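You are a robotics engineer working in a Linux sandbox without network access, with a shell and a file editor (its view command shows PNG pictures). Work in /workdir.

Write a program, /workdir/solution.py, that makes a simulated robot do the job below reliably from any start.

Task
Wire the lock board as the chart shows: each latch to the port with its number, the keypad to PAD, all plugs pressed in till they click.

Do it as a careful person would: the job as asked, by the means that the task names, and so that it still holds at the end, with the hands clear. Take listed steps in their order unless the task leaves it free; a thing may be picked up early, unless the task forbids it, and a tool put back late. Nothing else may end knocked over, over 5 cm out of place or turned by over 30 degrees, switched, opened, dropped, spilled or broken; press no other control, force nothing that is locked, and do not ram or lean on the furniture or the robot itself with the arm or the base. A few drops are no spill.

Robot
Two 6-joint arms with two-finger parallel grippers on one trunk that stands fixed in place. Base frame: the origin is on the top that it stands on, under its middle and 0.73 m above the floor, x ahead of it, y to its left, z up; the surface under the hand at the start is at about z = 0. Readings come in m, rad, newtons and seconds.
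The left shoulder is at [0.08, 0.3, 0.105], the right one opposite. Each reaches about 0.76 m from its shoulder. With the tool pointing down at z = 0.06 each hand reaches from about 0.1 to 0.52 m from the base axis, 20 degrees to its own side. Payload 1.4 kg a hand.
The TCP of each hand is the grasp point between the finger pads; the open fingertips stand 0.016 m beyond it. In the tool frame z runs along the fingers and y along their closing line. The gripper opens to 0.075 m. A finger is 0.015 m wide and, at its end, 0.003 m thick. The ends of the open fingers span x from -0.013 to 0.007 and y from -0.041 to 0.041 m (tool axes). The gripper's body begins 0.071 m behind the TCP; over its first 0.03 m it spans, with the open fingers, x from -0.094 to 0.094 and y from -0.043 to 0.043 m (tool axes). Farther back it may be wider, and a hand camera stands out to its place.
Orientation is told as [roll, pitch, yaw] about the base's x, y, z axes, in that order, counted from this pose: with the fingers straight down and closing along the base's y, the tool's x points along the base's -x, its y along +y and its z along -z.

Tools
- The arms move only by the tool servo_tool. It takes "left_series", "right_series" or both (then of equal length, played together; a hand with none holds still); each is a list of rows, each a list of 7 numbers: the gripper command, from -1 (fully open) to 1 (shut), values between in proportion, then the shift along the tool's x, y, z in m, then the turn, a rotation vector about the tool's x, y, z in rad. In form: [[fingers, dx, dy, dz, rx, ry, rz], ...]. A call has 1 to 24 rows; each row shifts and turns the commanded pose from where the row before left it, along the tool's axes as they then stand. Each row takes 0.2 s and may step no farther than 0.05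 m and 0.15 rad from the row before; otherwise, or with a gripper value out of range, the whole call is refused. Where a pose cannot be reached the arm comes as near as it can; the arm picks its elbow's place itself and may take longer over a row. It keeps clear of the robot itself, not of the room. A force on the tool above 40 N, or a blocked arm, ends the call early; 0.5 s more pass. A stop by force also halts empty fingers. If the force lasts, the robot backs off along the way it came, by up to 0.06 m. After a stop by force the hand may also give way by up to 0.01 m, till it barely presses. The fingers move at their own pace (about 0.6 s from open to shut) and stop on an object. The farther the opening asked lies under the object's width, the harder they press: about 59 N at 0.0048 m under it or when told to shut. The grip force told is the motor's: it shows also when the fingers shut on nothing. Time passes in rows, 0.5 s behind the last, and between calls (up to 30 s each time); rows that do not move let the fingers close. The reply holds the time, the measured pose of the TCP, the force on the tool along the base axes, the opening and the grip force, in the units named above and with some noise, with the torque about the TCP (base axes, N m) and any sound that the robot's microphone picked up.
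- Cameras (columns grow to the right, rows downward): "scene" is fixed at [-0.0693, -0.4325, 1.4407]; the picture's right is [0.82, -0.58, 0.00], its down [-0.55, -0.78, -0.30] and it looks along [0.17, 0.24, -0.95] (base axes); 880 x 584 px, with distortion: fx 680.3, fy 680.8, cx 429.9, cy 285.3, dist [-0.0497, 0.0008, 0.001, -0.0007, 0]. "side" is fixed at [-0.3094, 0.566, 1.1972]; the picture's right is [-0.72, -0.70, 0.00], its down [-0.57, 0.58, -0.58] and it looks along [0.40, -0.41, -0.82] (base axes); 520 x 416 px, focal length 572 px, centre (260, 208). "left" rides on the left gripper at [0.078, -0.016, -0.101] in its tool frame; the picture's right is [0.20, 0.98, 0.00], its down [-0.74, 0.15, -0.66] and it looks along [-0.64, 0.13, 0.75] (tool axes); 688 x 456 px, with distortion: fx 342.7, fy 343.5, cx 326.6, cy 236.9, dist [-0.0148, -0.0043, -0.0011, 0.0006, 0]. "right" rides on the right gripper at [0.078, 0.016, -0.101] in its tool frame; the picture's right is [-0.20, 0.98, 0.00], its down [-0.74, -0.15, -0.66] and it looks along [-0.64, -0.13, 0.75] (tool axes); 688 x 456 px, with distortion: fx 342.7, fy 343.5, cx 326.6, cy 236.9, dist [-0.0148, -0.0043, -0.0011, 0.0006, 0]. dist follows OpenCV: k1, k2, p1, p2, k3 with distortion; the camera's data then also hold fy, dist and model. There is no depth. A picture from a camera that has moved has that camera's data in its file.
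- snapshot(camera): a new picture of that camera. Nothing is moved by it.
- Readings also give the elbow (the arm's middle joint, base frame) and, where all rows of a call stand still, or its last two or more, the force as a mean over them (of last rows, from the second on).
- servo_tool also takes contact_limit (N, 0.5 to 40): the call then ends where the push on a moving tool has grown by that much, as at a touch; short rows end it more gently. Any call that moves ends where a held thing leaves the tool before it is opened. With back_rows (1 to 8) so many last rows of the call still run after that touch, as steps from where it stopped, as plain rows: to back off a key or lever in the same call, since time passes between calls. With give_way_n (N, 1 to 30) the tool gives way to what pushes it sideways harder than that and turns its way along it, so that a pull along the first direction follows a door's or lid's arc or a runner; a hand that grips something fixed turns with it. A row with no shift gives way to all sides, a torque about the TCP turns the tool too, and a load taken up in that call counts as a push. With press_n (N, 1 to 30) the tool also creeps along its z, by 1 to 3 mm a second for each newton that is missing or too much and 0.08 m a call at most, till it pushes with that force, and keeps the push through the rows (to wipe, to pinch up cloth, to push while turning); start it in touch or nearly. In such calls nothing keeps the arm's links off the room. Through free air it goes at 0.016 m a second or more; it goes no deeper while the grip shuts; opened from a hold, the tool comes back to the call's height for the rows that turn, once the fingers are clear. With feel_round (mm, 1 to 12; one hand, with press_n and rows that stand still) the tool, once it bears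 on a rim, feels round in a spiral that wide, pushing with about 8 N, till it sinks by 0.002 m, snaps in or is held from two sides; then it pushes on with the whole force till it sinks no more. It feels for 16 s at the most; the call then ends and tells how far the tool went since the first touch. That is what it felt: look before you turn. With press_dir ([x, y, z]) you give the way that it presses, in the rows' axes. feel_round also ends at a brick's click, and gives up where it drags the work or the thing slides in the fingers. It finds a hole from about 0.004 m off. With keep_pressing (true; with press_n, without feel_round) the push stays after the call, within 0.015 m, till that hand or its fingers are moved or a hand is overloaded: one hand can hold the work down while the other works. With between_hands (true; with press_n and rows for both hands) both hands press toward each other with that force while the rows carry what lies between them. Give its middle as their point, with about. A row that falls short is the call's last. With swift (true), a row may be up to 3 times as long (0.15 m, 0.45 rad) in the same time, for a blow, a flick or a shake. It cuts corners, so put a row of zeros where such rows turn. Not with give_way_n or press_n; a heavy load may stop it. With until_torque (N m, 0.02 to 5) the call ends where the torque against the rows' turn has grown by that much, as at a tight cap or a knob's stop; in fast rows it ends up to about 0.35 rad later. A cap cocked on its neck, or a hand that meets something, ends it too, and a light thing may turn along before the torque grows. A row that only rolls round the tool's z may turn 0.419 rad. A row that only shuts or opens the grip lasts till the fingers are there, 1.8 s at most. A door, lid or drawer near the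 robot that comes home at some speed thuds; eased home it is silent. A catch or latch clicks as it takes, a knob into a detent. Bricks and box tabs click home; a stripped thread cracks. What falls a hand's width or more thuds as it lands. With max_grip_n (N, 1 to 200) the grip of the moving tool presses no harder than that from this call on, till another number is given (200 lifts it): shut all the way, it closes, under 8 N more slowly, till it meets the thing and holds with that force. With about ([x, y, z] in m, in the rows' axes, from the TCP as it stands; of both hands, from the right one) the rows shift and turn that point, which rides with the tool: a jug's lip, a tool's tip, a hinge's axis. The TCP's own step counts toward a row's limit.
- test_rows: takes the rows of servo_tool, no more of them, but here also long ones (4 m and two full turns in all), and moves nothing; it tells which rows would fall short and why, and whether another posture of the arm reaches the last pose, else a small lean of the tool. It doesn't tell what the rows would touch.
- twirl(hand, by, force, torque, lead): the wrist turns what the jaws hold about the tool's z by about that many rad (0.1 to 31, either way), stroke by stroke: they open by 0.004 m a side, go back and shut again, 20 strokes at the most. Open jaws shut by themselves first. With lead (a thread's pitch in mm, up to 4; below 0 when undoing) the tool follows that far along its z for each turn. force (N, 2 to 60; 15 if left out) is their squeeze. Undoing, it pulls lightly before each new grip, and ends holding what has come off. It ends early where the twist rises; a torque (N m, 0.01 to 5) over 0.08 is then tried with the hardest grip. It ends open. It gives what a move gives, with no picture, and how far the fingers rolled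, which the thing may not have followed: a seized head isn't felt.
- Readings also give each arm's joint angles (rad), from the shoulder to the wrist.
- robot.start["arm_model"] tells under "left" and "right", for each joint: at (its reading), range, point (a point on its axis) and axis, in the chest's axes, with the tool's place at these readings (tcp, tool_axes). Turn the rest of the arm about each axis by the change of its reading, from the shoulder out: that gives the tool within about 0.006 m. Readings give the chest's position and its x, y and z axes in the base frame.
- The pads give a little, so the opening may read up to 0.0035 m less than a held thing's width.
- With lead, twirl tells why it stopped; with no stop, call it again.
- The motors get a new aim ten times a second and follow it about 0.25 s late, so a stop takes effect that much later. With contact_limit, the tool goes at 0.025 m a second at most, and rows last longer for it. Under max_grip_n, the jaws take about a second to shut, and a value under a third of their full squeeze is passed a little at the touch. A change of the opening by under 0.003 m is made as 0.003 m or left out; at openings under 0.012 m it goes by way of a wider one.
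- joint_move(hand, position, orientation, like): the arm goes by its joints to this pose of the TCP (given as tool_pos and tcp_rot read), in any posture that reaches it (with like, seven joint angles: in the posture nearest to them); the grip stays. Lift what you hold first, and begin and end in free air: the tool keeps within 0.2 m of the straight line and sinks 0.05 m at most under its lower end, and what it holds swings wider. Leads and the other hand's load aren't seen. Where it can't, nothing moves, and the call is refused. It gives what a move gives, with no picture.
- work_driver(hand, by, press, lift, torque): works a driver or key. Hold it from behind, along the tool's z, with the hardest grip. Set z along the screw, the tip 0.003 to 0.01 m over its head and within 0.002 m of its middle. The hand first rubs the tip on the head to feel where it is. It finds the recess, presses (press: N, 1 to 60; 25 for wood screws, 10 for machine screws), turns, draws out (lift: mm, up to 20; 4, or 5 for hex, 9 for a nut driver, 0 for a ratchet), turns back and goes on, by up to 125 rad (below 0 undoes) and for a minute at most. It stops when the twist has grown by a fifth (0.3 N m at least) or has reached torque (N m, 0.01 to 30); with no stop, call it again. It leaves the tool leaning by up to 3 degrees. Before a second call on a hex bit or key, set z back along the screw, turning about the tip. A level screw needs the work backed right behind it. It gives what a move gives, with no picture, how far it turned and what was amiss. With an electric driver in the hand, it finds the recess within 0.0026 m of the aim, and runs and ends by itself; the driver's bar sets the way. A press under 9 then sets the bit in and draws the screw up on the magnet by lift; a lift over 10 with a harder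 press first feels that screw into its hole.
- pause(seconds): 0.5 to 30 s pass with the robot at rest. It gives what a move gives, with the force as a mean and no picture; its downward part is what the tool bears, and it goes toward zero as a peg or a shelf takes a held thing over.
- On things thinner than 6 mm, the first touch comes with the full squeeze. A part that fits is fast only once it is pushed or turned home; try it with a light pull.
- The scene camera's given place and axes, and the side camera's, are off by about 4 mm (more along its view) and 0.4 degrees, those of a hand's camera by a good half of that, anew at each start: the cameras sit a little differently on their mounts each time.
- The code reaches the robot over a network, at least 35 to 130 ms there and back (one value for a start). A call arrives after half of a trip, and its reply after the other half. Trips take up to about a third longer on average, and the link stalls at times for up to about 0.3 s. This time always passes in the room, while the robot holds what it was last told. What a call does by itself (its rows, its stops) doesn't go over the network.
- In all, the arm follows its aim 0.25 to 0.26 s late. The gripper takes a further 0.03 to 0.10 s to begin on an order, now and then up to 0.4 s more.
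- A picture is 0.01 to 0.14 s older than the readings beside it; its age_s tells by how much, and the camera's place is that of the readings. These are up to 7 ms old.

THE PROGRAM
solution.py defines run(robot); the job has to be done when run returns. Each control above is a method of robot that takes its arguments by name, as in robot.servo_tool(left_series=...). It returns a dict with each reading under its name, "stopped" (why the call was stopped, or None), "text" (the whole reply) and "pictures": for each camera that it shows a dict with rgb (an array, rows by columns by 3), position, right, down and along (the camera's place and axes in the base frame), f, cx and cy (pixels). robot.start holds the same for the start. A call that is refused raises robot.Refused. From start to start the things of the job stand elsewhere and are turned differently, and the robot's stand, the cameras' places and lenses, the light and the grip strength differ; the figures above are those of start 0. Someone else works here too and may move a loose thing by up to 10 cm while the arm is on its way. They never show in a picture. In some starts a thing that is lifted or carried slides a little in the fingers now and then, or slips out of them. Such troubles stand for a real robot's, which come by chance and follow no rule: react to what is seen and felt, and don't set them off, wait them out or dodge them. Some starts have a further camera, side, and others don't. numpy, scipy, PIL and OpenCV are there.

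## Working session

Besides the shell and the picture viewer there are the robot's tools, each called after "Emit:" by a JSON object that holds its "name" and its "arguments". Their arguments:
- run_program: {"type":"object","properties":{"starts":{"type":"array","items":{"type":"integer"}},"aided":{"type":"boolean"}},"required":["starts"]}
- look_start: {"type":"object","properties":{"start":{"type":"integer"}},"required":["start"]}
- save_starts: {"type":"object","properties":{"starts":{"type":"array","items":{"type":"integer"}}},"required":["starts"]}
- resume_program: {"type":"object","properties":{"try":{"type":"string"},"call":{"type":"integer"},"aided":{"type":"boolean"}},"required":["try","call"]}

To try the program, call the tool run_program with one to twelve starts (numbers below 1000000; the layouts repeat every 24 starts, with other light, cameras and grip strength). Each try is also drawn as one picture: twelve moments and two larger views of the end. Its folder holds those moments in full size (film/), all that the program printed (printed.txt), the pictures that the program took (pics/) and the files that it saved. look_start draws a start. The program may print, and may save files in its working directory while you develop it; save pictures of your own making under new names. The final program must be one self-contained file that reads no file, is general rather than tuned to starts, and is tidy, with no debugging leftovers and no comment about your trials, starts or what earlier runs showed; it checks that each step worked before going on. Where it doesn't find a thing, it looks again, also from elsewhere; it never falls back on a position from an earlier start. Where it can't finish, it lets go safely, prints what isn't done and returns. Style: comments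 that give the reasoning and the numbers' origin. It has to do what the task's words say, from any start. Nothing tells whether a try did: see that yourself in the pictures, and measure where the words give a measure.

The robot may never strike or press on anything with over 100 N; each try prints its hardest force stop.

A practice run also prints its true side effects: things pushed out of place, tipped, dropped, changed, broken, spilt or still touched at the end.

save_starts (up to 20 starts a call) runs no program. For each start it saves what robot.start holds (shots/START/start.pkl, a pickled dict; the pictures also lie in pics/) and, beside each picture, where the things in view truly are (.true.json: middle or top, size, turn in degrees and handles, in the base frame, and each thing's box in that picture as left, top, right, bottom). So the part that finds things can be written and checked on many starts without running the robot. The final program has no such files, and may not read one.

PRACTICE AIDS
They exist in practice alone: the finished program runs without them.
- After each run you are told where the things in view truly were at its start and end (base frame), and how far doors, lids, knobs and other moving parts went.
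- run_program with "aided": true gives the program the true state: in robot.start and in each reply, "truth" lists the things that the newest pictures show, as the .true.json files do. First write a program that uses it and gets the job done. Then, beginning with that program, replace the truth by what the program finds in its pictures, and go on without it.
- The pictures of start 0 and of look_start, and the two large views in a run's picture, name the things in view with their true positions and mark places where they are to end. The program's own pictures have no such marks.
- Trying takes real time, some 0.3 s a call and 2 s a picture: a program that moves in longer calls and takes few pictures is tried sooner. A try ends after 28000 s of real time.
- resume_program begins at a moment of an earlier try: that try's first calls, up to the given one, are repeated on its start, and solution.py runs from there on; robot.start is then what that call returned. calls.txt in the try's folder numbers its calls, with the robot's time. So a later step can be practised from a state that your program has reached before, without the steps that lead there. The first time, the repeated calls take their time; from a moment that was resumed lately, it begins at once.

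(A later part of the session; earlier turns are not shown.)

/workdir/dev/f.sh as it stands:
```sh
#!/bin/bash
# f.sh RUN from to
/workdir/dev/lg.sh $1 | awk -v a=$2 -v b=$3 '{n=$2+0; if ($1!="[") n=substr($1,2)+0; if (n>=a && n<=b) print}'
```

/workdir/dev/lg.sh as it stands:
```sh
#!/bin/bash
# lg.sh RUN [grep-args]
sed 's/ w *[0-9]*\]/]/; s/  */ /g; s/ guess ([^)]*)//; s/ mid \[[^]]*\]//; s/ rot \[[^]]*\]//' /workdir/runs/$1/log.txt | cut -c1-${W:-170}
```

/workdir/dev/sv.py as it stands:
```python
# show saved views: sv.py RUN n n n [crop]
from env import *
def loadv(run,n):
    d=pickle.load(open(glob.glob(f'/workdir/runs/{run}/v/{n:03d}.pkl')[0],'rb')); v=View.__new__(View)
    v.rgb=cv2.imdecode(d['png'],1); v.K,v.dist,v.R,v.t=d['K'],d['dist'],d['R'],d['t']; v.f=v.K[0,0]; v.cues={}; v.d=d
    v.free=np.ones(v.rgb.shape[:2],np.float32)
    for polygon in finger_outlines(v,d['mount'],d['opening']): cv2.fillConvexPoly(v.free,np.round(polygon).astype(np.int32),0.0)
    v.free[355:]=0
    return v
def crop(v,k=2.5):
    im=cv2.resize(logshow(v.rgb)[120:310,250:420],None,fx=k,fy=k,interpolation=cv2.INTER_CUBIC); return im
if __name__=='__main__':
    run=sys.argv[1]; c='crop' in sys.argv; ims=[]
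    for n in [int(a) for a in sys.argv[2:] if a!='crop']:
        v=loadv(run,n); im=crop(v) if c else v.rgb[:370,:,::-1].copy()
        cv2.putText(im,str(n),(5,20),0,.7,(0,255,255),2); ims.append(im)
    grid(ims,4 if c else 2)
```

```bash
cd /workdir; W=150 dev/f.sh 050_start113 631 677 | grep -v "hang \[\|best of\|settled"| grep "held\|bear\|TURN\|RECOV"; echo; W=150 dev/f.sh 050_start113 759 802 | grep "held\|bear\|TURN\|RECOV";  echo; W=150 dev/f.sh 050_start113 821 867 | grep "held\|bear\|TURN\|RECOV"; W=150 dev/f.sh 050_start113 1274 1319 | grep "held\|bear\|TURN\|RECOV"
```

```text
[ 631 1049.3] held (x6.7 y0.0 z8.9 a77) q0.82 span 14.9 tip [-156.2 286.7 56. ] 
[ 631 1049.3] TURN (x6.7 y0.0 z8.9 a77) -> 25 at [-115.5 202. 18. ] way [ 0. -1. 0.] tilts [-25.3 -20. ]
[ 634 1056.7] held (x6.9 y0.1 z8.6 a79) q0.80 span 15.1 tip [-116. 201.9 30.4] 
[ 638 1061.0] bear [ 0. -4. 0.] aim [-115.5 195.7 16. ] got [-117.5 190.6 13.8] F [-0.5 3.2 -2.2]
[ 640 1062.0] held (x3.6 y-0.0 z13.4 a47) q0.90 span 14.9 tip [-117.8 202.2 20.2] 
[ 644 1066.3] bear [ 0. -2.5 0. ] aim [-115.5 190.9 14. ] got [-118.6 176.5 11.1] F [ 0.4 0.7 -1.4]
[ 646 1067.2] held (x1.0 y0.0 z13.9 a53) q0.55 span 14.9 tip [-119. 175.5 32. ] 
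[ 646 1067.2] held (x3.8 y0.0 z8.5 a71) q0.89 span 14.9 tip [-119.1 166.5 41.2] 
[ 650 1072.2] bear [-0. 1.8 -0. ] aim [-115.5 193. 16.7] got [-116.2 193. 16.3] F [-0.7 0.3 -3.1]
[ 652 1073.2] held (x0.9 y0.2 z8.0 a101) q0.48 span 14.9 tip [-117.5 189.6 45.2] 
[ 652 1073.2] held (x2.9 y-0.0 z5.1 a105) q0.85 span 14.9 tip [-117.2 186.3 48.7] 
[ 656 1078.0] bear [-0. 1.8 -0. ] aim [-115.5 199.6 20. ] got [-118.2 198.3 18.2] F [-0.7 0.5 -2.9]
[ 658 1079.1] held (x-2.1 y-0.4 z5.2 a104) q0.48 span 14.9 tip [-118.4 201. 36.1] 
[ 658 1079.1] held (x-1.3 y0.1 z2.0 a115) q0.88 span 14.9 tip [-118.8 198.5 43.1] 
[ 662 1083.6] bear [-0. 2.2 -0. ] aim [-115.5 202.5 21.7] got [-117.7 201.1 20.5] F [ 0.1 0.2 -3.9]
[ 664 1084.5] held (x-1.5 y0.2 z2.1 a116) q0.89 span 14.9 tip [-118.3 200.4 37.9] 
[ 668 1088.9] bear [-0. 2.6 -0. ] aim [-115.5 202.6 21.8] got [-118. 202.7 20.7] F [-0.7 0.3 -4. ]
[ 670 1089.9] held (x-1.6 y0.2 z2.1 a116) q0.90 span 14.9 tip [-119. 201.5 39.5] 
[ 674 1094.2] bear [-0. 2.6 -0. ] aim [-115.5 202.6 21.7] got [-117.2 203.1 19.6] F [ 1.6 0.3 -1.7]
[ 676 1095.2] held (x-1.6 y0.2 z2.2 a116) q0.89 span 14.9 tip [-117.3 202.4 37.7] 
[ 677 1096.7] RECOVER <run_path>.Setback: the plug can't be pushed in as it is held

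[ 759 1210.2] held (x2.3 y-0.1 z10.4 a75) q0.90 span 14.9 tip [-230.2 212.2 58.1] 
[ 759 1210.2] TURN (x2.3 y-0.1 z10.4 a75) -> 25 at [-115.5 202. 18. ] way [ 0. -1. 0.] tilts [-22.5 -20. ]
[ 761 1229.4] held (x2.1 y-0.1 z10.8 a74) q0.89 span 14.9 tip [-119. 200.1 26.5] 
[ 765 1234.2] bear [ 0. -4. 0.] aim [-115.5 192.3 16. ] got [-114.5 189.9 14.4] F [ 0.4 3.8 -0.8]
[ 767 1235.1] held (x-2.1 y-0.1 z13.9 a47) q0.91 span 14.9 tip [-117.8 201.5 22.4] 
[ 770 1239.1] bear [ 0. -3.3 0. ] aim [-115.5 191.8 12.1] got [-118.2 177.1 10. ] F [ 3.5 1.6 -0.3]
[ 772 1240.1] held (x-3.0 y-0.0 z10.9 a68) q0.91 span 14.9 tip [-122.3 169. 32.9] 
[ 775 1244.2] bear [-0. 1.1 -0. ] aim [-115.5 194.4 13.4] got [-115. 192.6 13.3] F [-1.3 -0.3 -1. ]
[ 777 1245.1] held (x-3.8 y0.1 z12.1 a56) q0.39 span 14.9 tip [-116.4 197.3 27.2] 
[ 777 1245.1] held (x-3.5 y-0.1 z10.7 a99) q0.82 span 14.9 tip [-116.3 187.4 41.9] 
[ 781 1249.9] bear [-0. 1.7 -0. ] aim [-115.5 197.3 18.4] got [-116.6 199.3 17. ] F [-0.5 0.7 -2.8]
[ 783 1250.9] held (x-5.2 y0.4 z9.7 a100) q0.32 span 14.9 tip [-118.8 199.9 36.9] 
[ 783 1250.9] held (x-3.8 y0.2 z12.4 a124) q0.77 span 14.9 tip [-118.6 199.4 43. ] 
[ 787 1255.5] bear [-0. 1.1 -0. ] aim [-115.5 201.4 20. ] got [-117.6 199.8 18.3] F [-0.4 1. -1.5]
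[ 789 1256.4] held (x-6.4 y-0.0 z13.1 a132) q0.55 span 14.9 tip [-119.2 202.4 39.9] 
[ 789 1256.4] held (x-1.6 y0.1 z8.2 a139) q0.82 span 14.9 tip [-119.3 197.1 45.3] 
[ 793 1261.0] bear [-0. 1.6 -0. ] aim [-115.5 205.6 21.2] got [-119.2 201.2 21.8] F [-3.7 -1.5 2.3]
[ 795 1261.9] held (x-1.7 y0.1 z7.7 a139) q0.84 span 14.9 tip [-119.5 199.9 39.7] 
[ 799 1266.4] bear [-0. 2.9 -0. ] aim [-115.5 205.8 21.3] got [-119.5 202.2 22.3] F [-2.3 -2.7 0.8]
[ 801 1267.3] held (x-0.6 y-0.0 z6.3 a140) q0.83 span 14.9 tip [-118.3 200.2 39.4] 
[ 802 1268.3] RECOVER <run_path>.Setback: the plug can't be pushed in as it is held

[ 821 1295.2] held (x-3.1 y0.1 z10.0 a93) q0.91 span 14.9 tip [ -7.6 274.3 47.7] 
[ 821 1295.2] TURN (x-3.1 y0.1 z10.0 a93) -> 25 at [ -0.5 202. 18. ] way [ 0. -1. 0.] tilts [-41.1 -20. ]
[ 823 1314.2] held (x-2.8 y0.1 z9.5 a93) q0.71 span 14.9 tip [ -1.6 201.5 27. ] 
[ 826 1317.8] bear [ 0. -4. 0.] aim [ -0.5 195.1 14.6] got [ 0.8 194.6 9.2] F [ 0.5 4.5 -3.3]
[ 828 1318.7] held (x-6.8 y0.1 z8.7 a55) q0.23 span 14.9 tip [ -0.3 207.2 22.2] 
[ 828 1318.7] held (x-8.7 y-0.1 z13.7 a116) q0.40 span 14.9 tip [ -0.1 196.6 35.8] 
[ 831 1321.2] held (x-3.8 y-0.1 z12.8 a107) q0.38 span 14.9 tip [ -6.8 188.3 54.3] 
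[ 831 1321.2] held (x-4.8 y0.0 z12.5 a114) q0.50 span 14.9 tip [ -7. 188.2 57.5] 
[ 834 1325.5] bear [ 0. -3.8 0. ] aim [ -0.5 197.7 16.3] got [ 2.2 193.5 12.9] F [-0.4 4.2 -2.7]
[ 836 1326.4] held (x-4.1 y-0.0 z14.5 a102) q0.23 span 14.9 tip [ 0.1 195.1 21.9] 
[ 836 1326.4] held (x-6.0 y0.2 z11.4 a127) q0.87 span 14.9 tip [ -0.2 191.8 34.5] 
[ 840 1331.0] bear [ 0. -2.6 0. ] aim [ -0.5 200.7 17.1] got [ -1.2 196.3 22.9] F [-4.8 -0.2 3.1]
[ 842 1332.0] held (x-6.2 y0.2 z11.4 a126) q0.86 span 14.9 tip [ -6.2 192.7 32.9] 
[ 846 1336.7] bear [ 0. -1.2 0. ] aim [ -0.5 200.7 16.9] got [ 2.5 202.7 11.8] F [ 1.5 4. -3.9]
[ 848 1337.6] held (x-6.0 y0.2 z11.3 a126) q0.85 span 14.9 tip [ -0.4 201.7 32. ] 
[ 852 1341.9] bear [ 0. -1.9 0. ] aim [ -0.5 200.7 16.9] got [ 2.5 203.1 12.2] F [ 1.3 4.9 -4.1]
[ 854 1342.8] held (x-6.2 y0.2 z11.3 a124) q0.87 span 14.9 tip [ 2. 201.3 29.1] 
[ 858 1347.1] bear [ 0. -2.6 0. ] aim [ -0.5 199.5 18.5] got [ 0.9 197.2 22.2] F [-6.7 2.4 1.5]
[ 860 1348.1] held (x-6.1 y0.2 z11.2 a124) q0.89 span 14.9 tip [ -5.6 193.4 32.7] 
[ 864 1352.5] bear [ 0. -1.9 0. ] aim [ -0.5 199.5 18.7] got [ -1.7 198.4 22.3] F [-6.7 1.3 2.4]
[ 866 1353.5] held (x-6.2 y0.2 z11.3 a125) q0.90 span 14.9 tip [ -7.5 195.2 31.6] 
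[ 867 1355.0] RECOVER <run_path>.Setback: the plug can't be pushed in as it is held
[1274 2006.1] held (x4.9 y-0.0 z9.5 a86) q0.93 span 15.0 tip [ 3.7 338.8 51.8] 
[1274 2006.1] TURN (x4.9 y-0.0 z9.5 a86) -> 25 at [ 44.5 202. 18. ] way [ 0. -1. 0.] tilts [-33.6 -20. ]
[1276 2010.7] held (x5.3 y-0.1 z8.8 a88) q0.89 span 15.0 tip [ 38.6 200. 26.1] 
[1280 2015.4] bear [ 0. -4. 0.] aim [ 44.5 194.2 16.6] got [ 40. 190. 10.1] F [-1.2 2.8 -1.5]
[1282 2016.3] held (x1.7 y-0.0 z12.7 a57) q0.94 span 14.9 tip [ 36.9 204.8 13. ] 
[1286 2020.9] bear [ 0. -2.7 0. ] aim [ 44.5 195.1 13.7] got [ 39.1 182.6 8.2] F [-6.1 -0.2 -1. ]
[1288 2021.8] held (x0.9 y-0.0 z10.0 a81) q0.94 span 14.9 tip [ 35.3 174. 29.7] 
[1292 2026.5] bear [-0. 1. -0.] aim [ 44.5 195.6 13.6] got [ 40.8 195.8 8.9] F [ 1.5 1.2 -2.1]
[1294 2027.4] held (x-1.7 y0.8 z9.0 a57) q0.31 span 14.9 tip [ 34.6 202.9 18.2] 
[1294 2027.4] held (x0.2 y-0.0 z8.1 a118) q0.82 span 14.9 tip [ 35.8 188.3 36.6] 
[1298 2032.0] bear [-0. 1. -0.] aim [ 44.5 198.9 20.7] got [ 38.6 197.1 14. ] F [-0.4 1.3 -2.4]
[1300 2033.0] held (x2.2 y0.1 z11.2 a102) q0.27 span 14.9 tip [ 34.5 199.3 20.4] 
[1300 2033.0] held (x0.9 y-0.0 z4.3 a141) q0.97 span 14.9 tip [ 35. 196.1 41.5] 
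[1304 2037.4] bear [-0. 1.5 -0. ] aim [ 44.5 204. 23.1] got [ 40.6 201.7 21.2] F [-4.6 -0.8 -2.5]
[1306 2038.4] held (x1.1 y-0.1 z4.5 a143) q0.98 span 14.9 tip [ 36.9 200.9 36.5] 
[1310 2042.9] bear [-0. 2.2 -0. ] aim [ 44.5 204.1 23.2] got [ 41.3 203.9 20.7] F [-2.9 -0.4 -0.5]
[1312 2043.8] held (x1.0 y-0.0 z5.4 a140) q0.97 span 14.9 tip [ 36.4 202.5 33.4] 
[1316 2048.1] bear [-0. 2.3 -0. ] aim [ 44.5 203.4 22.6] got [ 41.5 202.5 19.4] F [-3.7 -0.2 -0.5]
[1318 2049.0] held (x1.2 y-0.0 z5.0 a141) q0.97 span 14.9 tip [ 37.5 202. 32.5] 
[1319 2050.5] RECOVER <run_path>.Setback: the plug can't be pushed in as it is held
```

```bash
cd /workdir; W=150 dev/f.sh 050_start113 634 646 ; W=150 dev/f.sh 050_start113 761 772;  W=150 dev/f.sh 050_start113 823 828; W=150 dev/f.sh 050_start113 1276 1288; cd dev; python3 turns.py 050
```

```text
[ 634 1056.7] v167 left [-115.8 222.3 54.1] f-90 t-25 r0 marks 0 d[0. 0. 0.] 
[ 634 1056.7] held (x6.9 y0.1 z8.6 a79) q0.80 span 15.1 tip [-116. 201.9 30.4] 
[ 637 1059.6] settled off [-2.1 -2.9 -1. ]
[ 638 1061.0] bear [ 0. -4. 0.] aim [-115.5 195.7 16. ] got [-117.5 190.6 13.8] F [-0.5 3.2 -2.2]
[ 640 1062.0] v168 left [-117.8 208.6 54.1] f-91 t-24 r-0 marks 0 d[0. 0. 0.] 
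[ 640 1062.0] held (x3.6 y-0.0 z13.4 a47) q0.90 span 14.9 tip [-117.8 202.2 20.2] 
[ 643 1065.0] settled off [-1.5 -4.3 -1. ]
[ 644 1066.3] bear [ 0. -2.5 0. ] aim [-115.5 190.9 14. ] got [-118.6 176.5 11.1] F [ 0.4 0.7 -1.4]
[ 646 1067.2] v169 left [-118.5 185.4 63.3] f-91 t-17 r0 marks 0 d[0. 0. 0.] 
[ 646 1067.2] held (x1.0 y0.0 z13.9 a53) q0.55 span 14.9 tip [-119. 175.5 32. ] 
[ 646 1067.2] held (x3.8 y0.0 z8.5 a71) q0.89 span 14.9 tip [-119.1 166.5 41.2] 
[ 761 1229.4] v196 left [-118.8 215.6 50.7] f-90 t-22 r1 marks 0 d[0. 0. 0.] 
[ 761 1229.4] held (x2.1 y-0.1 z10.8 a74) q0.89 span 14.9 tip [-119. 200.1 26.5] 
[ 764 1232.3] settled off [-3.6 -2.3 -1.3]
[ 765 1234.2] bear [ 0. -4. 0.] aim [-115.5 192.3 16. ] got [-114.5 189.9 14.4] F [ 0.4 3.8 -0.8]
[ 767 1235.1] v197 left [-117.7 203.7 54.5] f-90 t-22 r0 marks 0 d[0. 0. 0.] 
[ 767 1235.1] held (x-2.1 y-0.1 z13.9 a47) q0.91 span 14.9 tip [-117.8 201.5 22.4] 
[ 769 1237.8] settled off [ 0.7 0.1 -0.1]
[ 770 1239.1] bear [ 0. -3.3 0. ] aim [-115.5 191.8 12.1] got [-118.2 177.1 10. ] F [ 3.5 1.6 -0.3]
[ 772 1240.1] v198 left [-121.7 180. 56.4] f-91 t-17 r1 marks 0 d[0. 0. 0.] 
[ 772 1240.1] held (x-3.0 y-0.0 z10.9 a68) q0.91 span 14.9 tip [-122.3 169. 32.9] 
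[ 823 1314.2] v208 left [ -1.2 210.6 45.9] f-90 t-41 r1 marks 5 d[-0.2 0.1 1. ] 
[ 823 1314.2] held (x-2.8 y0.1 z9.5 a93) q0.71 span 14.9 tip [ -1.6 201.5 27. ] 
[ 825 1316.4] settled off [ 1.3 -0.4 -1.5]
[ 826 1317.8] bear [ 0. -4. 0.] aim [ -0.5 195.1 14.6] got [ 0.8 194.6 9.2] F [ 0.5 4.5 -3.3]
[ 828 1318.7] v209 left [ -0.2 202.6 45.8] f-90 t-39 r-0 marks 5 d[-0. -0.1 -0.2] 
[ 828 1318.7] held (x-6.8 y0.1 z8.7 a55) q0.23 span 14.9 tip [ -0.3 207.2 22.2] 
[ 828 1318.7] held (x-8.7 y-0.1 z13.7 a116) q0.40 span 14.9 tip [ -0.1 196.6 35.8] 
[1276 2010.7] v317 left [ 38.8 217.6 49.2] f-90 t-33 r1 marks 0 d[0. 0. 0.] 
[1276 2010.7] held (x5.3 y-0.1 z8.8 a88) q0.89 span 15.0 tip [ 38.6 200. 26.1] 
[1279 2013.5] settled off [-5.7 -2. -5.5]
[1280 2015.4] bear [ 0. -4. 0.] aim [ 44.5 194.2 16.6] got [ 40. 190. 10.1] F [-1.2 2.8 -1.5]
[1282 2016.3] v318 left [ 37.7 208.4 44.6] f-90 t-33 r1 marks 0 d[0. 0. 0.] 
[1282 2016.3] held (x1.7 y-0.0 z12.7 a57) q0.94 span 14.9 tip [ 36.9 204.8 13. ] 
[1285 2019.5] settled off [-2.7 -0.8 -1.2]
[1286 2020.9] bear [ 0. -2.7 0. ] aim [ 44.5 195.1 13.7] got [ 39.1 182.6 8.2] F [-6.1 -0.2 -1. ]
[1288 2021.8] v319 left [ 35.7 189.7 50.8] f-90 t-22 r1 marks 0 d[0. 0. 0.] 
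[1288 2021.8] held (x0.9 y-0.0 z10.0 a81) q0.94 span 14.9 tip [ 35.3 174. 29.7] 
('90+', False) {'ok': 13, ' as it is held': 1}
('90+', True) {'ok': 5}
('<55', False) {'ok': 6}
('<55', True) {'ok': 4}
('<75', False) {'ok': 19, 'in the fingers': 1}
('<75', True) {'ok': 13, ' as it is held': 1}
('<90', False) {'ok': 31, ' as it is held': 1}
('<90', True) {'ok': 42, ' as it is held': 4, 'e measured one': 1}
('neg', False) {'ok': 1}
('neg', True) {'ok': 14, ' as it is held': 2}
('blue', '36+') {'ok': 6, 'slow': 2}
('blue', '<20') {'ok': 1}
('blue', '<30') {'ok': 5}
('blue', '<36') {'ok': 8, 'slow': 2, 'oes not click ': 1}
('blue', '<5') {'ok': 1}
('red', '36+') {'ok': 40, 'slow': 3, 'in the fingers': 1}
('red', '<20') {'ok': 15, 'in the fingers': 1}
('red', '<30') {'ok': 38, 'slow': 2}
('red', '<36') {'ok': 33}
('red', '<5') {'ok': 11, 'oes not click ': 2, 'slow': 2, 'pop': 2}
(-115.5, 202.0) {'ok': 15, 'bad': 2}
(-112.0, -132.0) {'ok': 13}
(-112.0, 132.0) {'ok': 3}
(-104.0, -40.0) {'ok': 1}
(-84.0, -132.0) {'ok': 8}
(-84.0, 132.0) {'ok': 1}
(-80.5, -202.0) {'ok': 20}
(-80.5, 202.0) {'ok': 4}
(-80.0, -70.0) {'ok': 4}
(-80.0, 70.0) {'ok': 11, 'bad': 3}
(-35.5, -202.0) {'ok': 5}
(-35.5, 202.0) {'ok': 7}
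(-32.0, -132.0) {'ok': 2}
(-32.0, 132.0) {'ok': 5}
(-25.0, -70.0) {'ok': 6, 'pop': 2}
(-25.0, 70.0) {'bad': 3, 'ok': 2}
(-4.0, -132.0) {'ok': 2}
(-4.0, 132.0) {'ok': 1}
(-0.5, -202.0) {'ok': 2, 'bad': 1}
(-0.5, 202.0) {'ok': 2, 'bad': 2}
(25.0, -70.0) {'ok': 2}
(25.0, 70.0) {'ok': 1, 'bad': 1}
(44.5, 202.0) {'ok': 6, 'bad': 3}
(48.0, 132.0) {'ok': 5}
(76.0, 132.0) {'ok': 1}
(79.5, 202.0) {'ok': 1}
(88.0, -180.0) {'ok': 4}
(88.0, 180.0) {'ok': 8}
```

```bash
cd /workdir; W=190 dev/f.sh 050_start113 1435 1506 | grep -v "hang \[\|best of 1: [0-9.]* r.*q1.00 left.*xx" | head -120; sed -n 1455,1470p runs/050_start113/calls.txt | cut -c1-250
```

```text
[1435 2235.5] === CONNECT inspect
[1437 2237.6] v358 left [-166. -101.8 145.8] f-150 t-14 r1 marks 12 d[1.2 0.3 0.4] 
[1437 2237.6] rise keypad: -0.12 w6.4 []
[1437 2237.6] rise PAD: 0.22 w7.1 []
[1437 2237.6] rise latch 2: 0.31 w5.1 []
[1437 2237.6] rise port 2: 0.42 w5.2 []
[1437 2237.6] rise latch 4: 0.07 w12.3 []
[1437 2237.6] rise port 4: 0.66 w4.4 []
[1437 2237.6] rise latch 6: 0.25 w14.4 []
[1437 2237.6] rise port 6: 0.91 w8.8 []
[1437 2237.6] rise latch 5: -0.38 w6.4 []
[1437 2237.6] rise port 5: 2.01 w5.0 []
[1437 2237.6] rise latch 3: -0.39 w5.8 []
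[1437 2237.6] rise port 3: 0.11 w4.8 []
[1437 2237.6] rise latch 1: 0.91 w3.5 []
[1437 2237.6] rise port 1: 0.33 w3.9 []
[1439 2239.9] v359 left [-65.3 -97. 157.7] f179 t-29 r1 marks 8 d[-1. -1.2 -0.2] 
[1439 2239.9] rise PAD: 0.02 w19.2 []
[1439 2239.9] rise latch 2: 0.42 w6.3 []
[1439 2239.9] rise port 2: 0.52 w9.2 []
[1439 2239.9] rise latch 4: 0.01 w10.9 []
[1439 2239.9] rise port 4: -0.07 w6.1 []
[1439 2239.9] rise port 6: 1.48 w11.8 []
[1439 2239.9] rise port 5: 2.01 w10.6 []
[1439 2239.9] rise latch 3: -0.42 w13.0 []
[1439 2239.9] rise port 3: 1.19 w7.2 []
[1439 2239.9] rise latch 1: 0.72 w8.1 []
[1439 2239.9] rise port 1: 0.42 w7.8 []
[1439 2239.9] RAISED {'port 6': np.float64(1.2), 'port 5': np.float64(2.0)}
[1439 2239.9] === CONNECT press port 6
[1439 2239.9] best of 1: 1.5 r[-42. -28. 31.] hd0 tl0 y0.0 q1.00 left [-45.6 -29. 39.9] f-165 t-15 r0
[1441 2242.2] v360 left [-64.3 -34.5 90.5] f-165 t-14 r0 marks 9 d[0.4 0. 0.4] 
[1441 2242.2] track r[-42. -28. 31.] hd0 tl0 y0.0 q1.00 
[1441 2242.2] grasp 1.4 [-45.6 -29. 39.9] f-165 t-15 r0 (x-1.3 y0.0 z9.5 a15) 0.032
[1443 2244.1] v361 left [-53.4 -33.9 55. ] f-165 t-15 r-0 marks 6 d[ 0. -0.4 0. ] 
[1443 2244.1] track r[-42. -28. 31.] hd0 tl0 y0.0 q1.00 
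[1445 2246.3] settled off [-4.3 -1.8 -4.2]
[1450 2253.2] bear [ -0. -0. -18.] aim [-42. -28. 9.] got [-46.3 -29.8 4.5] F [ 2. -0.5 14.4]
[1454 2257.6] === CONNECT press port 5
[1454 2257.6] best of 1: 1.7 r[ 0. -28. 31.] hd0 tl0 y0.0 q1.00 left [ -2.6 -25.4 39.9] f135 t-15 r0
[1456 2260.3] v362 left [-11.9 -19.2 94.3] f136 t-16 r0 marks 5 d[-0.4 -1. 0.6] 
[1456 2260.3] track r[ 0. -28. 31.] hd0 tl0 y0.0 q1.00 
[1456 2260.3] grasp 1.5 [ -2.6 -25.4 39.9] f135 t-15 r0 (x-1.3 y0.0 z9.5 a15) 0.032
[1458 2262.1] v363 left [ -7. -22.9 60. ] f135 t-15 r0 marks 6 d[0.7 1.3 0.2] 
[1458 2262.1] track r[ 0. -28. 31.] hd0 tl0 y0.0 q1.00 
[1460 2264.3] settled off [ 0.6 -2.7 -2.2]
[1464 2273.0] !! servo_tool heard None stopped stopped in row 1 (left hand): the force on the tool passed its limit at 93 N (the readings are from after the stop); the commanded pose is now 
[1465 2273.7] RECOVER <run_path>.Setback: the left arm was stopped: stopped in row 1 (left hand): the force on the tool passed its limit at 93 N (the readings are from after the stop); the c
[1468 2277.2] !! servo_tool heard pop stopped None
[1468 2277.2] === CONNECT inspect
[1470 2278.6] v364 left [-147. -37.1 148.5] f120 t-15 r-0 marks 17 d[ 1. -0.2 0.5] 
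[1470 2278.6] rise keypad: -0.34 w2.2 []
[1470 2278.6] rise PAD: -1.36 w4.8 []
[1470 2278.6] rise latch 2: 0.00 w2.7 []
[1470 2278.6] rise port 2: -0.45 w4.3 []
[1470 2278.6] rise latch 4: -0.20 w4.7 []
[1470 2278.6] rise port 4: 1.10 w7.2 []
[1470 2278.6] rise latch 6: 0.06 w10.7 []
[1470 2278.6] rise port 6: -0.02 w9.1 []
[1470 2278.6] rise port 3: 0.31 w6.8 []
[1470 2278.6] rise port 1: 0.62 w6.4 []
[1472 2281.6] v365 left [-207.3 -89.9 143. ] f180 t-16 r3 marks 19 d[1.1 0.7 0.1] 
[1472 2281.6] rise keypad: 0.93 w7.1 []
[1472 2281.6] rise PAD: 0.06 w3.7 []
[1472 2281.6] rise latch 2: 0.75 w2.1 []
[1472 2281.6] rise port 2: -0.29 w5.0 []
[1472 2281.6] rise latch 4: 0.10 w4.9 []
[1472 2281.6] rise port 4: 1.04 w4.2 []
[1472 2281.6] rise latch 6: 0.22 w13.7 []
[1472 2281.6] rise port 6: 0.16 w5.9 []
[1472 2281.6] rise latch 5: -0.36 w8.7 []
[1472 2281.6] rise latch 3: -0.29 w4.7 []
[1472 2281.6] rise port 1: 0.67 w3.6 []
[1474 2283.8] v366 left [ -63.6 -127.8 149.9] f-179 t-27 r7 marks 7 d[ 0.3 1.9 -0. ] 
[1474 2283.8] rise PAD: 0.78 w14.0 []
[1474 2283.8] rise latch 2: 0.33 w6.7 []
[1474 2283.8] rise port 2: 0.40 w10.0 []
[1474 2283.8] rise latch 4: -0.10 w21.0 []
[1474 2283.8] rise port 4: 0.38 w9.6 []
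[1474 2283.8] rise port 6: 0.41 w15.1 []
[1474 2283.8] rise latch 3: 0.01 w7.0 []
[1474 2283.8] rise port 3: 0.48 w12.0 []
[1474 2283.8] rise latch 1: 1.26 w6.1 []
[1474 2283.8] rise port 1: 0.28 w10.7 []
[1476 2285.7] v367 left [-45.1 -36.2 148.3] f180 t-15 r-1 marks 9 d[-0.2 -1.4 0.3] 
[1476 2285.7] rise PAD: 0.81 w4.2 []
[1476 2285.7] rise latch 2: -0.61 w6.4 []
[1476 2285.7] rise port 2: 0.26 w4.1 []
[1476 2285.7] rise latch 4: -0.62 w16.2 []
[1476 2285.7] rise port 4: 0.61 w7.8 []
[1476 2285.7] rise port 6: 2.58 w9.1 []
[1476 2285.7] rise latch 5: 0.39 w29.3 []
[1476 2285.7] rise latch 3: -0.32 w8.5 []
[1476 2285.7] rise port 3: 0.15 w9.8 []
[1476 2285.7] rise latch 1: 0.70 w5.5 []
[1476 2285.7] rise port 1: 0.28 w3.9 []
[1478 2287.8] v368 left [-102.3 21.6 162.1] f150 t-30 r-0 marks 10 d[-0. -0.9 0.2] 
[1478 2287.8] rise PAD: -0.87 w12.2 []
[1478 2287.8] rise latch 2: -0.83 w5.3 []
[1478 2287.8] rise port 2: -0.47 w1.9 []
[1478 2287.8] rise latch 4: -0.22 w7.8 []
[1478 2287.8] rise port 4: 1.09 w6.9 []
[1478 2287.8] rise latch 6: 0.19 w18.2 []
[1478 2287.8] rise port 6: 0.18 w10.1 []
[1478 2287.8] rise latch 3: -0.44 w23.5 []
[1478 2287.8] rise port 3: 0.22 w7.9 []
[1478 2287.8] rise latch 1: 0.67 w5.2 []
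[1478 2287.8] rise port 1: 0.52 w3.5 []
[1480 2289.8] v369 left [-40.4 34.7 129.6] f120 t-30 r-0 marks 11 d[-0.2 -0.7 0.5] 
[1480 2289.8] rise keypad: 0.28 w15.9 []
[1480 2289.8] rise PAD: 0.65 w9.5 []
[1480 2289.8] rise latch 2: -0.34 w4.9 []
[1480 2289.8] rise port 2: -0.04 w6.6 []
[1480 2289.8] rise latch 4: -3.08 w4.5 []
[1480 2289.8] rise port 4: 3.86 w2.0 []
[1480 2289.8] rise latch 6: 0.39 w16.4 []
[1480 2289.8] rise port 6: -0.36 w9.9 []
[1480 2289.8] rise port 3: 0.95 w32.5 []
[1480 2289.8] rise latch 1: 0.82 w50.0 []
[1480 2289.8] rise port 1: 0.60 w21.8 []
1455 2260.3 s servo_tool
1456 2260.3 s snapshot
1457 2262.1 s servo_tool
1458 2262.2 s snapshot
1459 2263.5 s servo_tool
1460 2264.3 s servo_tool
1461 2269.8 s servo_tool
1462 2271.1 s servo_tool
1463 2271.8 s servo_tool
1464 2273.0 s servo_tool
1465 2273.7 s joint_move
1466 2274.9 s servo_tool
1467 2276.2 s servo_tool
1468 2277.2 s servo_tool
1469 2278.6 s servo_tool
1470 2278.6 s snapshot
```

```bash
cd /workdir/dev; python3 sv.py 050_start113 362 363 367 369; grep -l "passed its limit at [5-9][0-9] N\|limit at 1[0-9][0-9] N" ../runs/0[345]*/log.txt; grep -h -o "^\[ *[0-9]* .*passed its limit at [0-9]* N" ../runs/04[1-9]*/log.txt ../runs/050*/log.txt | grep -v "RECOVER\| 40 N" | cut -c1-30,60-
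```

```text
../runs/034_start16/log.txt
../runs/041_start46/log.txt
../runs/050_start113/log.txt
[ 687 1018.0 w1620]    !! servpped in row 4 (left hand): the force on the tool passed its limit at 98 N
[ 712 1160.9 w2499]    !! servpped in row 11 (left hand): the force on the tool passed its limit at 42 N
[ 801 1313.5 w2681]    !! servped in row 1 (left hand): the force on the tool passed its limit at 44 N
[1338 2142.5 w4305]    !! servpped in row 2 (left hand): the force on the tool passed its limit at 44 N
[1355 2168.0 w4328]    !! servpped in row 2 (left hand): the force on the tool passed its limit at 43 N
[1757 2976.8 w5730]    !! servpped in row 2 (left hand): the force on the tool passed its limit at 49 N
[1464 2273.0 w3933]    !! servpped in row 1 (left hand): the force on the tool passed its limit at 93 N
```

View /workdir/dev/t.png

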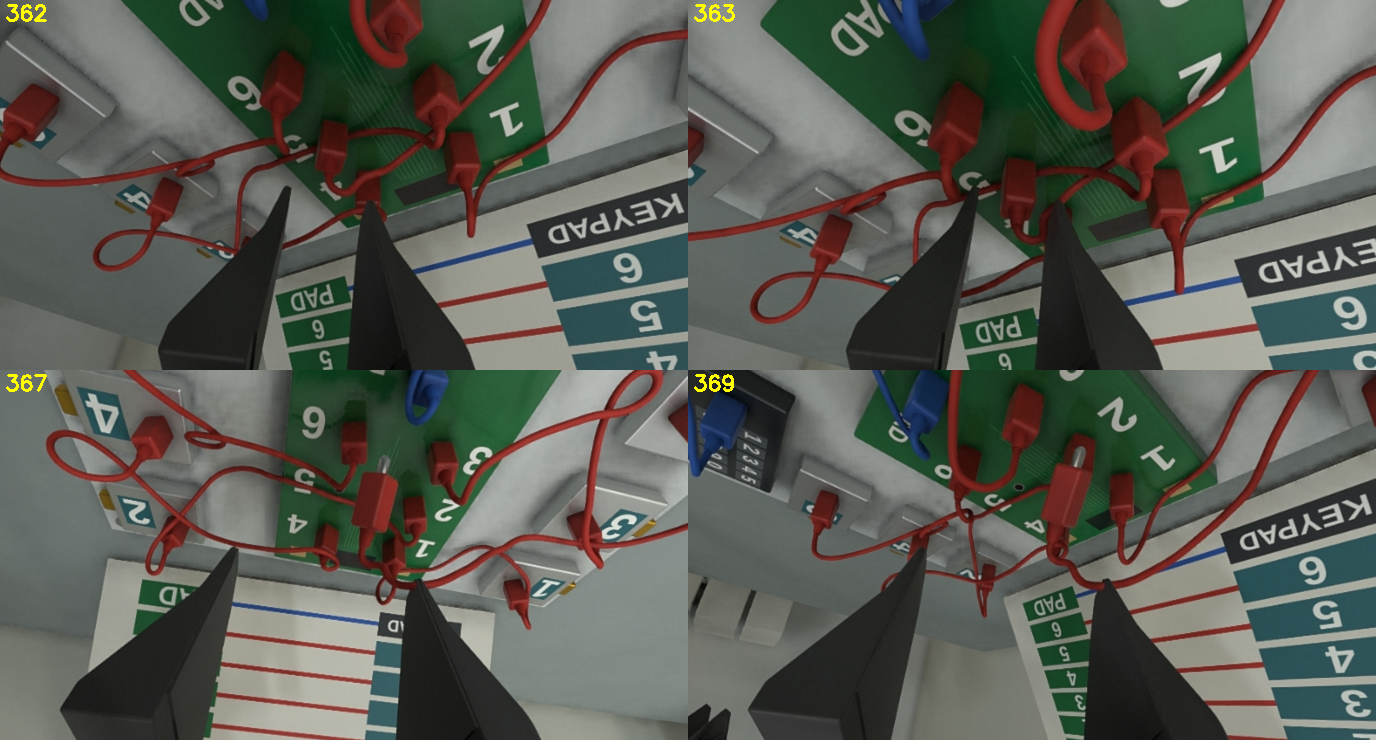

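```bash
cd /workdir; sed -n 1443,1452p runs/050_start113/calls.txt | tr '\n' ' '; echo; sed -n 1596,1606p runs/050_start113/calls.txt | tr '\n' ' '; echo; W=170 dev/f.sh 050_start113 1589 1700 | grep -v "rise [lpP]" | head -60; W=170 dev/f.sh 041_start46 675 690; grep -B8 "limit at [5-9][0-9] N\|limit at 1[0-9][0-9] N" runs/034_start16/log.txt | cut -c1-200 | head -40
```

```text
1443 2244.2 s snapshot 1444 2245.5 s servo_tool 1445 2246.3 s servo_tool 1446 2248.2 s servo_tool 1447 2249.5 s servo_tool 1448 2250.7 s servo_tool 1449 2251.5 s servo_tool 1450 2253.2 s servo_tool 1451 2254.2 s servo_tool 1452 2255.3 s servo_tool 
1596 2484.8 s servo_tool 1597 2484.8 s snapshot 1598 2486.0 s servo_tool 1599 2486.7 s servo_tool 1600 2489.4 s servo_tool 1601 2490.7 s servo_tool 1602 2491.4 s servo_tool 1603 2492.7 s servo_tool 1604 2494.4 s servo_tool 1605 2495.3 s servo_tool 1606 2496.5 s servo_tool 
[1589 2477.5] === CONNECT inspect
[1591 2479.1] v398 left [-167.9 -78.1 147.4] f180 t-15 r0 marks 21 d[0.9 0.1 0.5] 
[1591 2479.1] rise keypad: 4.46 w6.5 []
[1593 2480.9] v399 left [-93.9 -95.4 157.9] f180 t-29 r0 marks 8 d[-1.8 -0.6 -0.7] 
[1593 2480.9] RAISED {'keypad': np.float64(4.2)}
[1593 2480.9] === CONNECT press keypad
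[1593 2480.9] best of 1: 2.3 b[-165. -97. 31.] hd0 tl0 y0.0 q1.00 left [-168.7 -97. 39.9] f180 t-15 r0
[1595 2482.9] v400 left [-180.1 -95.3 92.7] f-180 t-15 r1 marks 18 d[1.6 1. 0.2] 
[1595 2482.9] track b[-165. -97. 31.] hd0 tl0 y0.0 q1.00 
[1595 2482.9] grasp 2.2 [-168.7 -97. 39.9] f180 t-15 r0 (x-1.3 y0.0 z9.5 a15 n) 0.032
[1597 2484.8] v401 left [-175.1 -96.2 55. ] f180 t-15 r1 marks 17 d[-0.7 -0.3 0.2] 
[1597 2484.8] track b[-165. -97. 31.] hd0 tl0 y0.0 q1.00 
[1599 2486.7] settled off [ 0.5 0.5 -1.4]
[1604 2494.4] bear [ -0. -0. -18.] aim [-165. -97. 6.] got [-164.4 -96.6 7.3] F [-0.4 1.3 23. ]
[1608 2498.8] === CONNECT inspect
[1610 2500.1] v402 left [-167.7 -77.8 148.6] f180 t-15 r-0 marks 21 d[ 0.1 -0.9 0. ] 
[1610 2500.1] rise keypad: 4.25 w6.2 []
[1612 2501.7] v403 left [-90.8 -96.4 161.6] f-180 t-30 r0 marks 8 d[-0.6 -0.2 -0.4] 
[1612 2501.7] RAISED {'keypad': np.float64(4.0), 'port 3': np.float64(1.3)}
[1612 2501.7] === CONNECT press keypad
[1612 2501.7] best of 1: 6.3 b[-165. -97. 31.] hd0 tl0 y0.0 q1.00 left [-168.7 -97. 39.9] f180 t-15 r0
[1614 2504.0] v404 left [-181. -93.6 90.3] f-180 t-15 r1 marks 18 d[1.5 1.2 0.6] 
[1614 2504.0] track b[-165. -97. 31.] hd0 tl0 y0.0 q1.00 
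[1614 2504.0] grasp 2.2 [-168.7 -97. 39.9] f180 t-15 r0 (x-1.3 y0.0 z9.5 a15 n) 0.032
[1616 2505.6] v405 left [-173.5 -97.6 55.5] f180 t-15 r1 marks 16 d[-0.7 -0.5 -0.5] 
[1616 2505.6] track b[-165. -97. 31.] hd0 tl0 y0.0 q1.00 
[1617 2507.0] settled off [-0.2 1.2 -2.5]
[1622 2514.3] !! servo_tool heard pop stopped None
[1622 2514.3] bear [ 0. 0. 10.] aim [-165. -97. 18.] got [-154. -105.1 32.3] F [ 2.2 -1.3 -1.2]
[1624 2515.0] v406 left [-159. -102.8 90. ] f-180 t-17 r-2 marks 16 d[ 0.7 0.1 -0.3] 
[1624 2515.0] held (x-2.9 y-0.1 z5.9 a14 n) q0.65 span 14.0 tip [-153. -103.9 60.4] 
[1624 2515.0] cp source [-165. -97. 31.]
[1624 2515.0] INSERT keypad (x-2.9 y-0.1 z5.9 a14 n) facing 180
[1626 2516.2] v407 left [-157.7 -97.1 76.2] f180 t-14 r0 marks 16 d[-0.5 -0.4 0.1] 
[1626 2516.2] held (x-3.1 y-0.1 z6.1 a14 n) q0.65 span 14.0 tip [-153.3 -97.2 46. ] 
[1627 2519.3] land [-150.4 -95.4 18.9] F [-2.2 -0.1 10.3]
[1628 2519.3] v408 left [-155.1 -95.5 49.4] f-180 t-14 r-0 marks 15 d[-0.3 -0.2 0.2] TIP [-150.8 -95.6 19.2]
[1628 2519.3] held (x-3.1 y0.1 z6.9 a14 n) q0.73 span 14.0 tip [-150.7 -95.4 18.4] 
[1628 2519.3] GAUGED (x-3.3 y0.1 z7.4 a14 n) tip [-150.3 -95.4 18. ]
[1629 2522.4] land [-164.1 -97. 14.6] F [-1.7 -0.8 4.5]
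[1630 2522.4] v409 left [-169. -96.9 45.8] f180 t-14 r0 marks 14 d[ 0.2 0.4 -0.1] TIP [-164. -96.6 14.4]
[1631 2524.5] !! servo_tool heard snap stopped None
[1631 2524.5] bear [ -0. -0. -18.] aim [-165. -97. 6.] got [-165.1 -95.6 3.2] F [-0.3 0.3 17.6]
[1635 2529.1] === CONNECT press port 3
[1635 2529.1] best of 1: 1.5 r[-42. 28. 31.] hd0 tl0 y0.0 q1.00 left [-45.6 27. 39.9] f-165 t-15 r0
[1637 2531.3] v410 left [-55.3 21.1 94.5] f-165 t-15 r0 marks 9 d[-0. -0.7 0.7] 
[1637 2531.3] track r[-42. 28. 31.] hd0 tl0 y0.0 q1.00 
[1637 2531.3] grasp 1.4 [-45.6 27. 39.9] f-165 t-15 r0 (x-1.3 y0.0 z9.5 a15) 0.032
[1639 2533.1] v411 left [-48. 27.1 56.1] f-165 t-15 r0 marks 7 d[ 0.2 -0.1 -0.1] 
[1639 2533.1] track r[-42. 28. 31.] hd0 tl0 y0.0 q1.00 
[1641 2535.3] settled off [-2.2 0. -3.4]
[1646 2542.2] bear [ -0. -0. -18.] aim [-42. 28. 9.] got [-44.7 27. 6.2] F [-0.1 -0.1 15.6]
[1650 2546.6] === CONNECT inspect
[1652 2548.6] v412 left [-100.7 -14.3 148.3] f150 t-15 r0 marks 18 d[0.8 0.6 0.3] 
[1652 2548.6] rise keypad: -0.40 w7.4 []
[1654 2551.4] v413 left [-120.2 -25.5 146. ] f-150 t-15 r0 marks 9 d[-0.1 0.2 0.9] 
[1654 2551.4] RAISED {}
[1655 2554.4] END seated ['PAD', 'latch 2', 'port 2', 'latch 4', 'port 4', 'latch 6', 'port 6', 'latch 3', 'port 3', 'latch 1', 'port 1', 'latch 5', 'port 5', 'keypad']
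[ 675 1005.2] v200 left [-135.7 210.7 66.6] f-87 t16 r4 marks 0 d[0. 0. 0.] 
[ 675 1005.2] held (x3.4 y0.1 z11.1 a77 n) q0.77 span 13.8 tip [-135.1 182.5 57.9] TRUE[-125.6 207.2 54.7] hd-249 tl91
[ 675 1005.2] cp source [-135.6 208.3 11.5]
[ 675 1005.2] TURN (x3.4 y0.1 z11.1 a77 n) -> 25 at [-115.5 202. 18. ] way [ 0. -1. 0.] tilts [-25.2 -20. ]
[ 677 1007.6] v201 left [-114.9 223.9 54.7] f-90 t-26 r0 marks 0 d[0. 0. 0.] 
[ 677 1007.6] held (x3.3 y0.1 z11.5 a77 n) q0.72 span 13.8 tip [-115. 208.7 29.2] TRUE[-105.6 227.2 41.7] hd-1 tl50
[ 678 1009.1] settled off [-1.4 0. -0.4]
[ 679 1010.5] bear [ 0. -4. 0.] aim [-115.5 195.7 14.1] got [-116. 191.8 12.3] F [-0.4 2.9 -1.9]
[ 681 1011.4] v202 left [-118.3 208.8 52.5] f-90 t-24 r1 marks 0 d[0. 0. 0.] 
[ 681 1011.4] held (x-0.6 y-0.0 z18.5 a59 n) q0.62 span 14.1 tip [-118.9 204.1 17.8] TRUE[-108.6 218.2 34.7] hd-1 tl33
[ 682 1012.9] settled off [-0.5 -1.5 -1.5]
[ 683 1014.2] bear [ 0. -2.8 0. ] aim [-115.5 193.7 12.2] got [-113.7 193.8 12.2] F [ 2. 3.7 -0.1]
[ 685 1015.2] v203 left [-115.6 200. 62.7] f-90 t-22 r0 marks 0 d[0. 0. 0.] 
[ 685 1015.2] held (x-4.3 y0.1 z23.3 a48 n) q0.60 span 14.1 tip [-115.7 203.4 22.8] TRUE[-105.6 213.2 41.7] hd-2 tl20
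[ 686 1016.7] settled off [ 0.6 -0.2 0.3]
[ 687 1018.0] !! servo_tool heard None stopped stopped in row 4 (left hand): the force on the tool passed its limit at 98 N (the readings are from after the stop); the co
[ 688 1018.8] RECOVER <run_path>.Setback: the left arm was stopped: stopped in row 4 (left hand): the force on the tool passed its limit at 98 N (the readings are from af
[ 550  817.8 w1324]   best of 1: 8.4 r[-20. 290.   9.] hd91 tl90 y0.0 q1.00 left [-19.9 283.2  17.4] f91 t25 r0
[ 550  817.8 w1325]     hang [ 20. 330.   2.] True
[ 550  817.8 w1326]   best of 1: 8.8 r[ 20. 330.   9.] hd78 tl90 y0.0 q1.00 left [ 18.6 323.3  17.4] f78 t25 r0
[ 552  835.6 w1337]   v175 left [-33.9 158.1  92.6] f134 t-15 r-0 marks 7 d[ 0.1 -0.7  0.6] 
[ 552  835.6 w1337]     track r[-18. 150.  31.] hd0 tl0 y0.0 q1.00 
[ 552  835.6 w1337]     grasp 1.3 [-20.6 152.6  39.9] f135 t-15 r0 (x-1.3 y0.0 z9.5 a15) 0.032
[ 554  837.4 w1341]   v176 left [-24.8 157.2  55.5] f136 t-15 r-0 marks 9 d[0.7 1.7 0.3] 
[ 554  837.4 w1341]     track r[-18. 150.  31.] hd0 tl0 y0.0 q1.00 
[ 557  840.5 w1347]    !! servo_tool heard None stopped stopped in row 1 (left hand): the force on the tool passed its limit at 154 N (the readings are from after the stop); the commanded pose is now 
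[ 558  841.3 w1349]   RECOVER (last) <run_path>.Setback: the left arm was stopped: stopped in row 1 (left hand): the force on the tool passed its limit at 154 N (the readings are from after the stop);
```

```bash
cd /workdir; W=170 dev/lg.sh 050_start2039 | grep "CONNECT\|RECOVER\|!! .*stopped s\|pop\|LAYING\|END\|RAISED\|INSERT\|rise port 3" | sed -n 32,120p
```

```text
[ 386 731.5] === CONNECT red port 5 latch 5
[ 390 737.5] END r[-88.8 238.5 8.7] hd37 tl90 y1.0 q0.82
[ 390 737.5] LAYING [-80. 290. 2.]
[ 402 778.6] !! servo_tool heard pop stopped None
[ 408 790.9] INSERT latch 5 (x-0.5 y-0.1 z8.8 a14 n) facing 270
[ 419 806.8] === CONNECT red port 5 latch 5
[ 423 811.7] END r[-65. 228.9 8.5] hd90 tl90 y0.0 q0.90
[ 449 854.0] INSERT port 5 (x-6.6 y-0.1 z17.7 a34) facing 195
[ 465 876.8] === CONNECT red latch 3 port 3
[ 474 895.2] LAYING [-60. 290. 2.]
[ 489 934.3] INSERT latch 3 (x-2.5 y-0.0 z15.8 a36) facing 225
[ 500 951.4] === CONNECT red port 3 latch 3
[ 504 957.9] END r[-87.1 276.9 7.2] hd167 tl90 y0.0 q0.94
[ 532 997.8] INSERT port 3 (x-4.8 y-0.1 z13.3 a31) facing 240
[ 544 1014.9] === CONNECT red latch 1 port 1
[ 553 1030.1] LAYING [ 20. 270. 2.]
[ 567 1069.4] INSERT latch 1 (x-3.5 y0.1 z15.3 a45) facing 210
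[ 580 1089.6] === CONNECT red port 1 latch 1
[ 584 1095.7] END r[ 31.8 308.3 8.1] hd48 tl90 y0.0 q0.70
[ 684 1201.5] INSERT port 1 (x7.7 y-0.0 z8.4 a-5) facing 285
[ 696 1223.1] === CONNECT inspect
[ 698 1226.3] rise port 3: 2.64 w3.7 []
[ 700 1228.3] rise port 3: 2.84 w8.7 []
[ 700 1228.3] RAISED {'port 2': np.float64(1.8), 'port 3': np.float64(2.7)}
[ 700 1228.3] === CONNECT press port 2
[ 714 1245.0] === CONNECT press port 3
[ 728 1262.7] === CONNECT inspect
[ 730 1264.3] rise port 3: 1.83 w6.8 []
[ 734 1269.8] rise port 3: 2.18 w6.9 []
[ 734 1269.8] RAISED {'port 3': np.float64(1.9)}
[ 734 1269.8] === CONNECT press port 3
[ 744 1282.9] !! servo_tool heard pop stopped None
[ 746 1283.7] INSERT port 3 (x-3.9 y-0.2 z6.4 a17 n) facing 150
[ 783 1333.9] RECOVER <run_path>.Setback: the plug does not click into port 3
[ 790 1340.8] === CONNECT red port 3 latch 3
[ 796 1348.8] END r[-81.6 41.7 29.1] hd-6 tl89 y0.8 q0.80
[ 800 1357.6] RECOVER <run_path>.Setback: the plug is no longer where it was
[ 803 1361.2] === CONNECT red port 3 latch 3
[ 809 1369.3] END r[-80.8 47.8 35.4] hd-47 tl54 y0.4 q0.86
[ 842 1417.3] INSERT port 3 (x8.1 y-0.0 z19.6 a4) facing 285
[ 876 1466.8] RECOVER <run_path>.Setback: the plug does not click into port 3
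[ 883 1476.1] === CONNECT red port 3 latch 3
[ 883 1476.1] LAYING [ 20. 270. 2.]
[ 893 1507.8] !! servo_tool heard pop stopped None
[ 898 1518.0] INSERT latch 3 (x-5.1 y-0.2 z6.9 a15) facing 240
[ 911 1538.0] === CONNECT red port 3 latch 3
[ 915 1543.4] END r[ 42. 303.3 7.6] hd-37 tl90 y0.0 q0.61
[ 927 1559.4] INSERT port 3 (x2.4 y0.3 z7.2 a9 n) facing 165
[ 940 1576.2] RECOVER <run_path>.Setback: the plug has turned in the fingers
[ 947 1588.2] === CONNECT red port 3 latch 3
[ 951 1590.8] END r[ 45.6 316.4 8.1] hd-7 tl90 y0.0 q0.66
[ 978 1622.4] INSERT port 3 (x-8.9 y-0.2 z13.2 a23 n) facing 240
[ 995 1645.0] === CONNECT inspect
[1003 1653.2] rise port 3: 2.61 w4.5 []
[1005 1655.3] rise port 3: 1.85 w5.7 []
[1005 1655.3] RAISED {'latch 1': np.float64(1.5), 'port 3': np.float64(2.1)}
[1005 1655.3] === CONNECT press latch 1
[1021 1676.6] === CONNECT press port 3
[1036 1699.0] === CONNECT inspect
[1038 1700.8] rise port 3: 0.50 w0.0 []
[1046 1710.7] rise port 3: 2.83 w2.8 []
[1048 1713.6] rise port 3: 2.50 w5.7 []
[1048 1713.6] RAISED {'port 1': np.float64(1.9), 'port 3': np.float64(2.5)}
[1048 1713.6] === CONNECT press port 1
[1063 1733.1] === CONNECT inspect
[1065 1736.5] rise port 3: -1.10 w0.0 []
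[1073 1746.5] rise port 3: 2.75 w2.9 []
[1075 1749.7] rise port 3: 2.53 w5.3 []
[1075 1749.7] RAISED {'port 1': np.float64(2.3), 'port 3': np.float64(2.5)}
[1075 1749.7] === CONNECT press port 1
[1086 1765.3] !! servo_tool heard pop stopped None
[1088 1766.1] INSERT port 1 (x-6.8 y-0.2 z8.3 a20 n) facing 135
[1099 1782.4] === CONNECT inspect
[1101 1784.3] rise port 3: 0.49 w0.0 []
[1103 1786.6] rise port 3: -1.93 w3.8 []
[1105 1788.9] rise port 3: 2.88 w2.7 []
[1107 1790.9] rise port 3: 2.61 w2.4 []
[1107 1790.9] RAISED {}
[1108 1793.3] END seated ['keypad', 'PAD', 'latch 2', 'port 2', 'latch 4', 'port 4', 'latch 6', 'port 6', 'latch 5', 'port 5', 'latch 1', 'latch 3', 'port 3', 'port 1']
```

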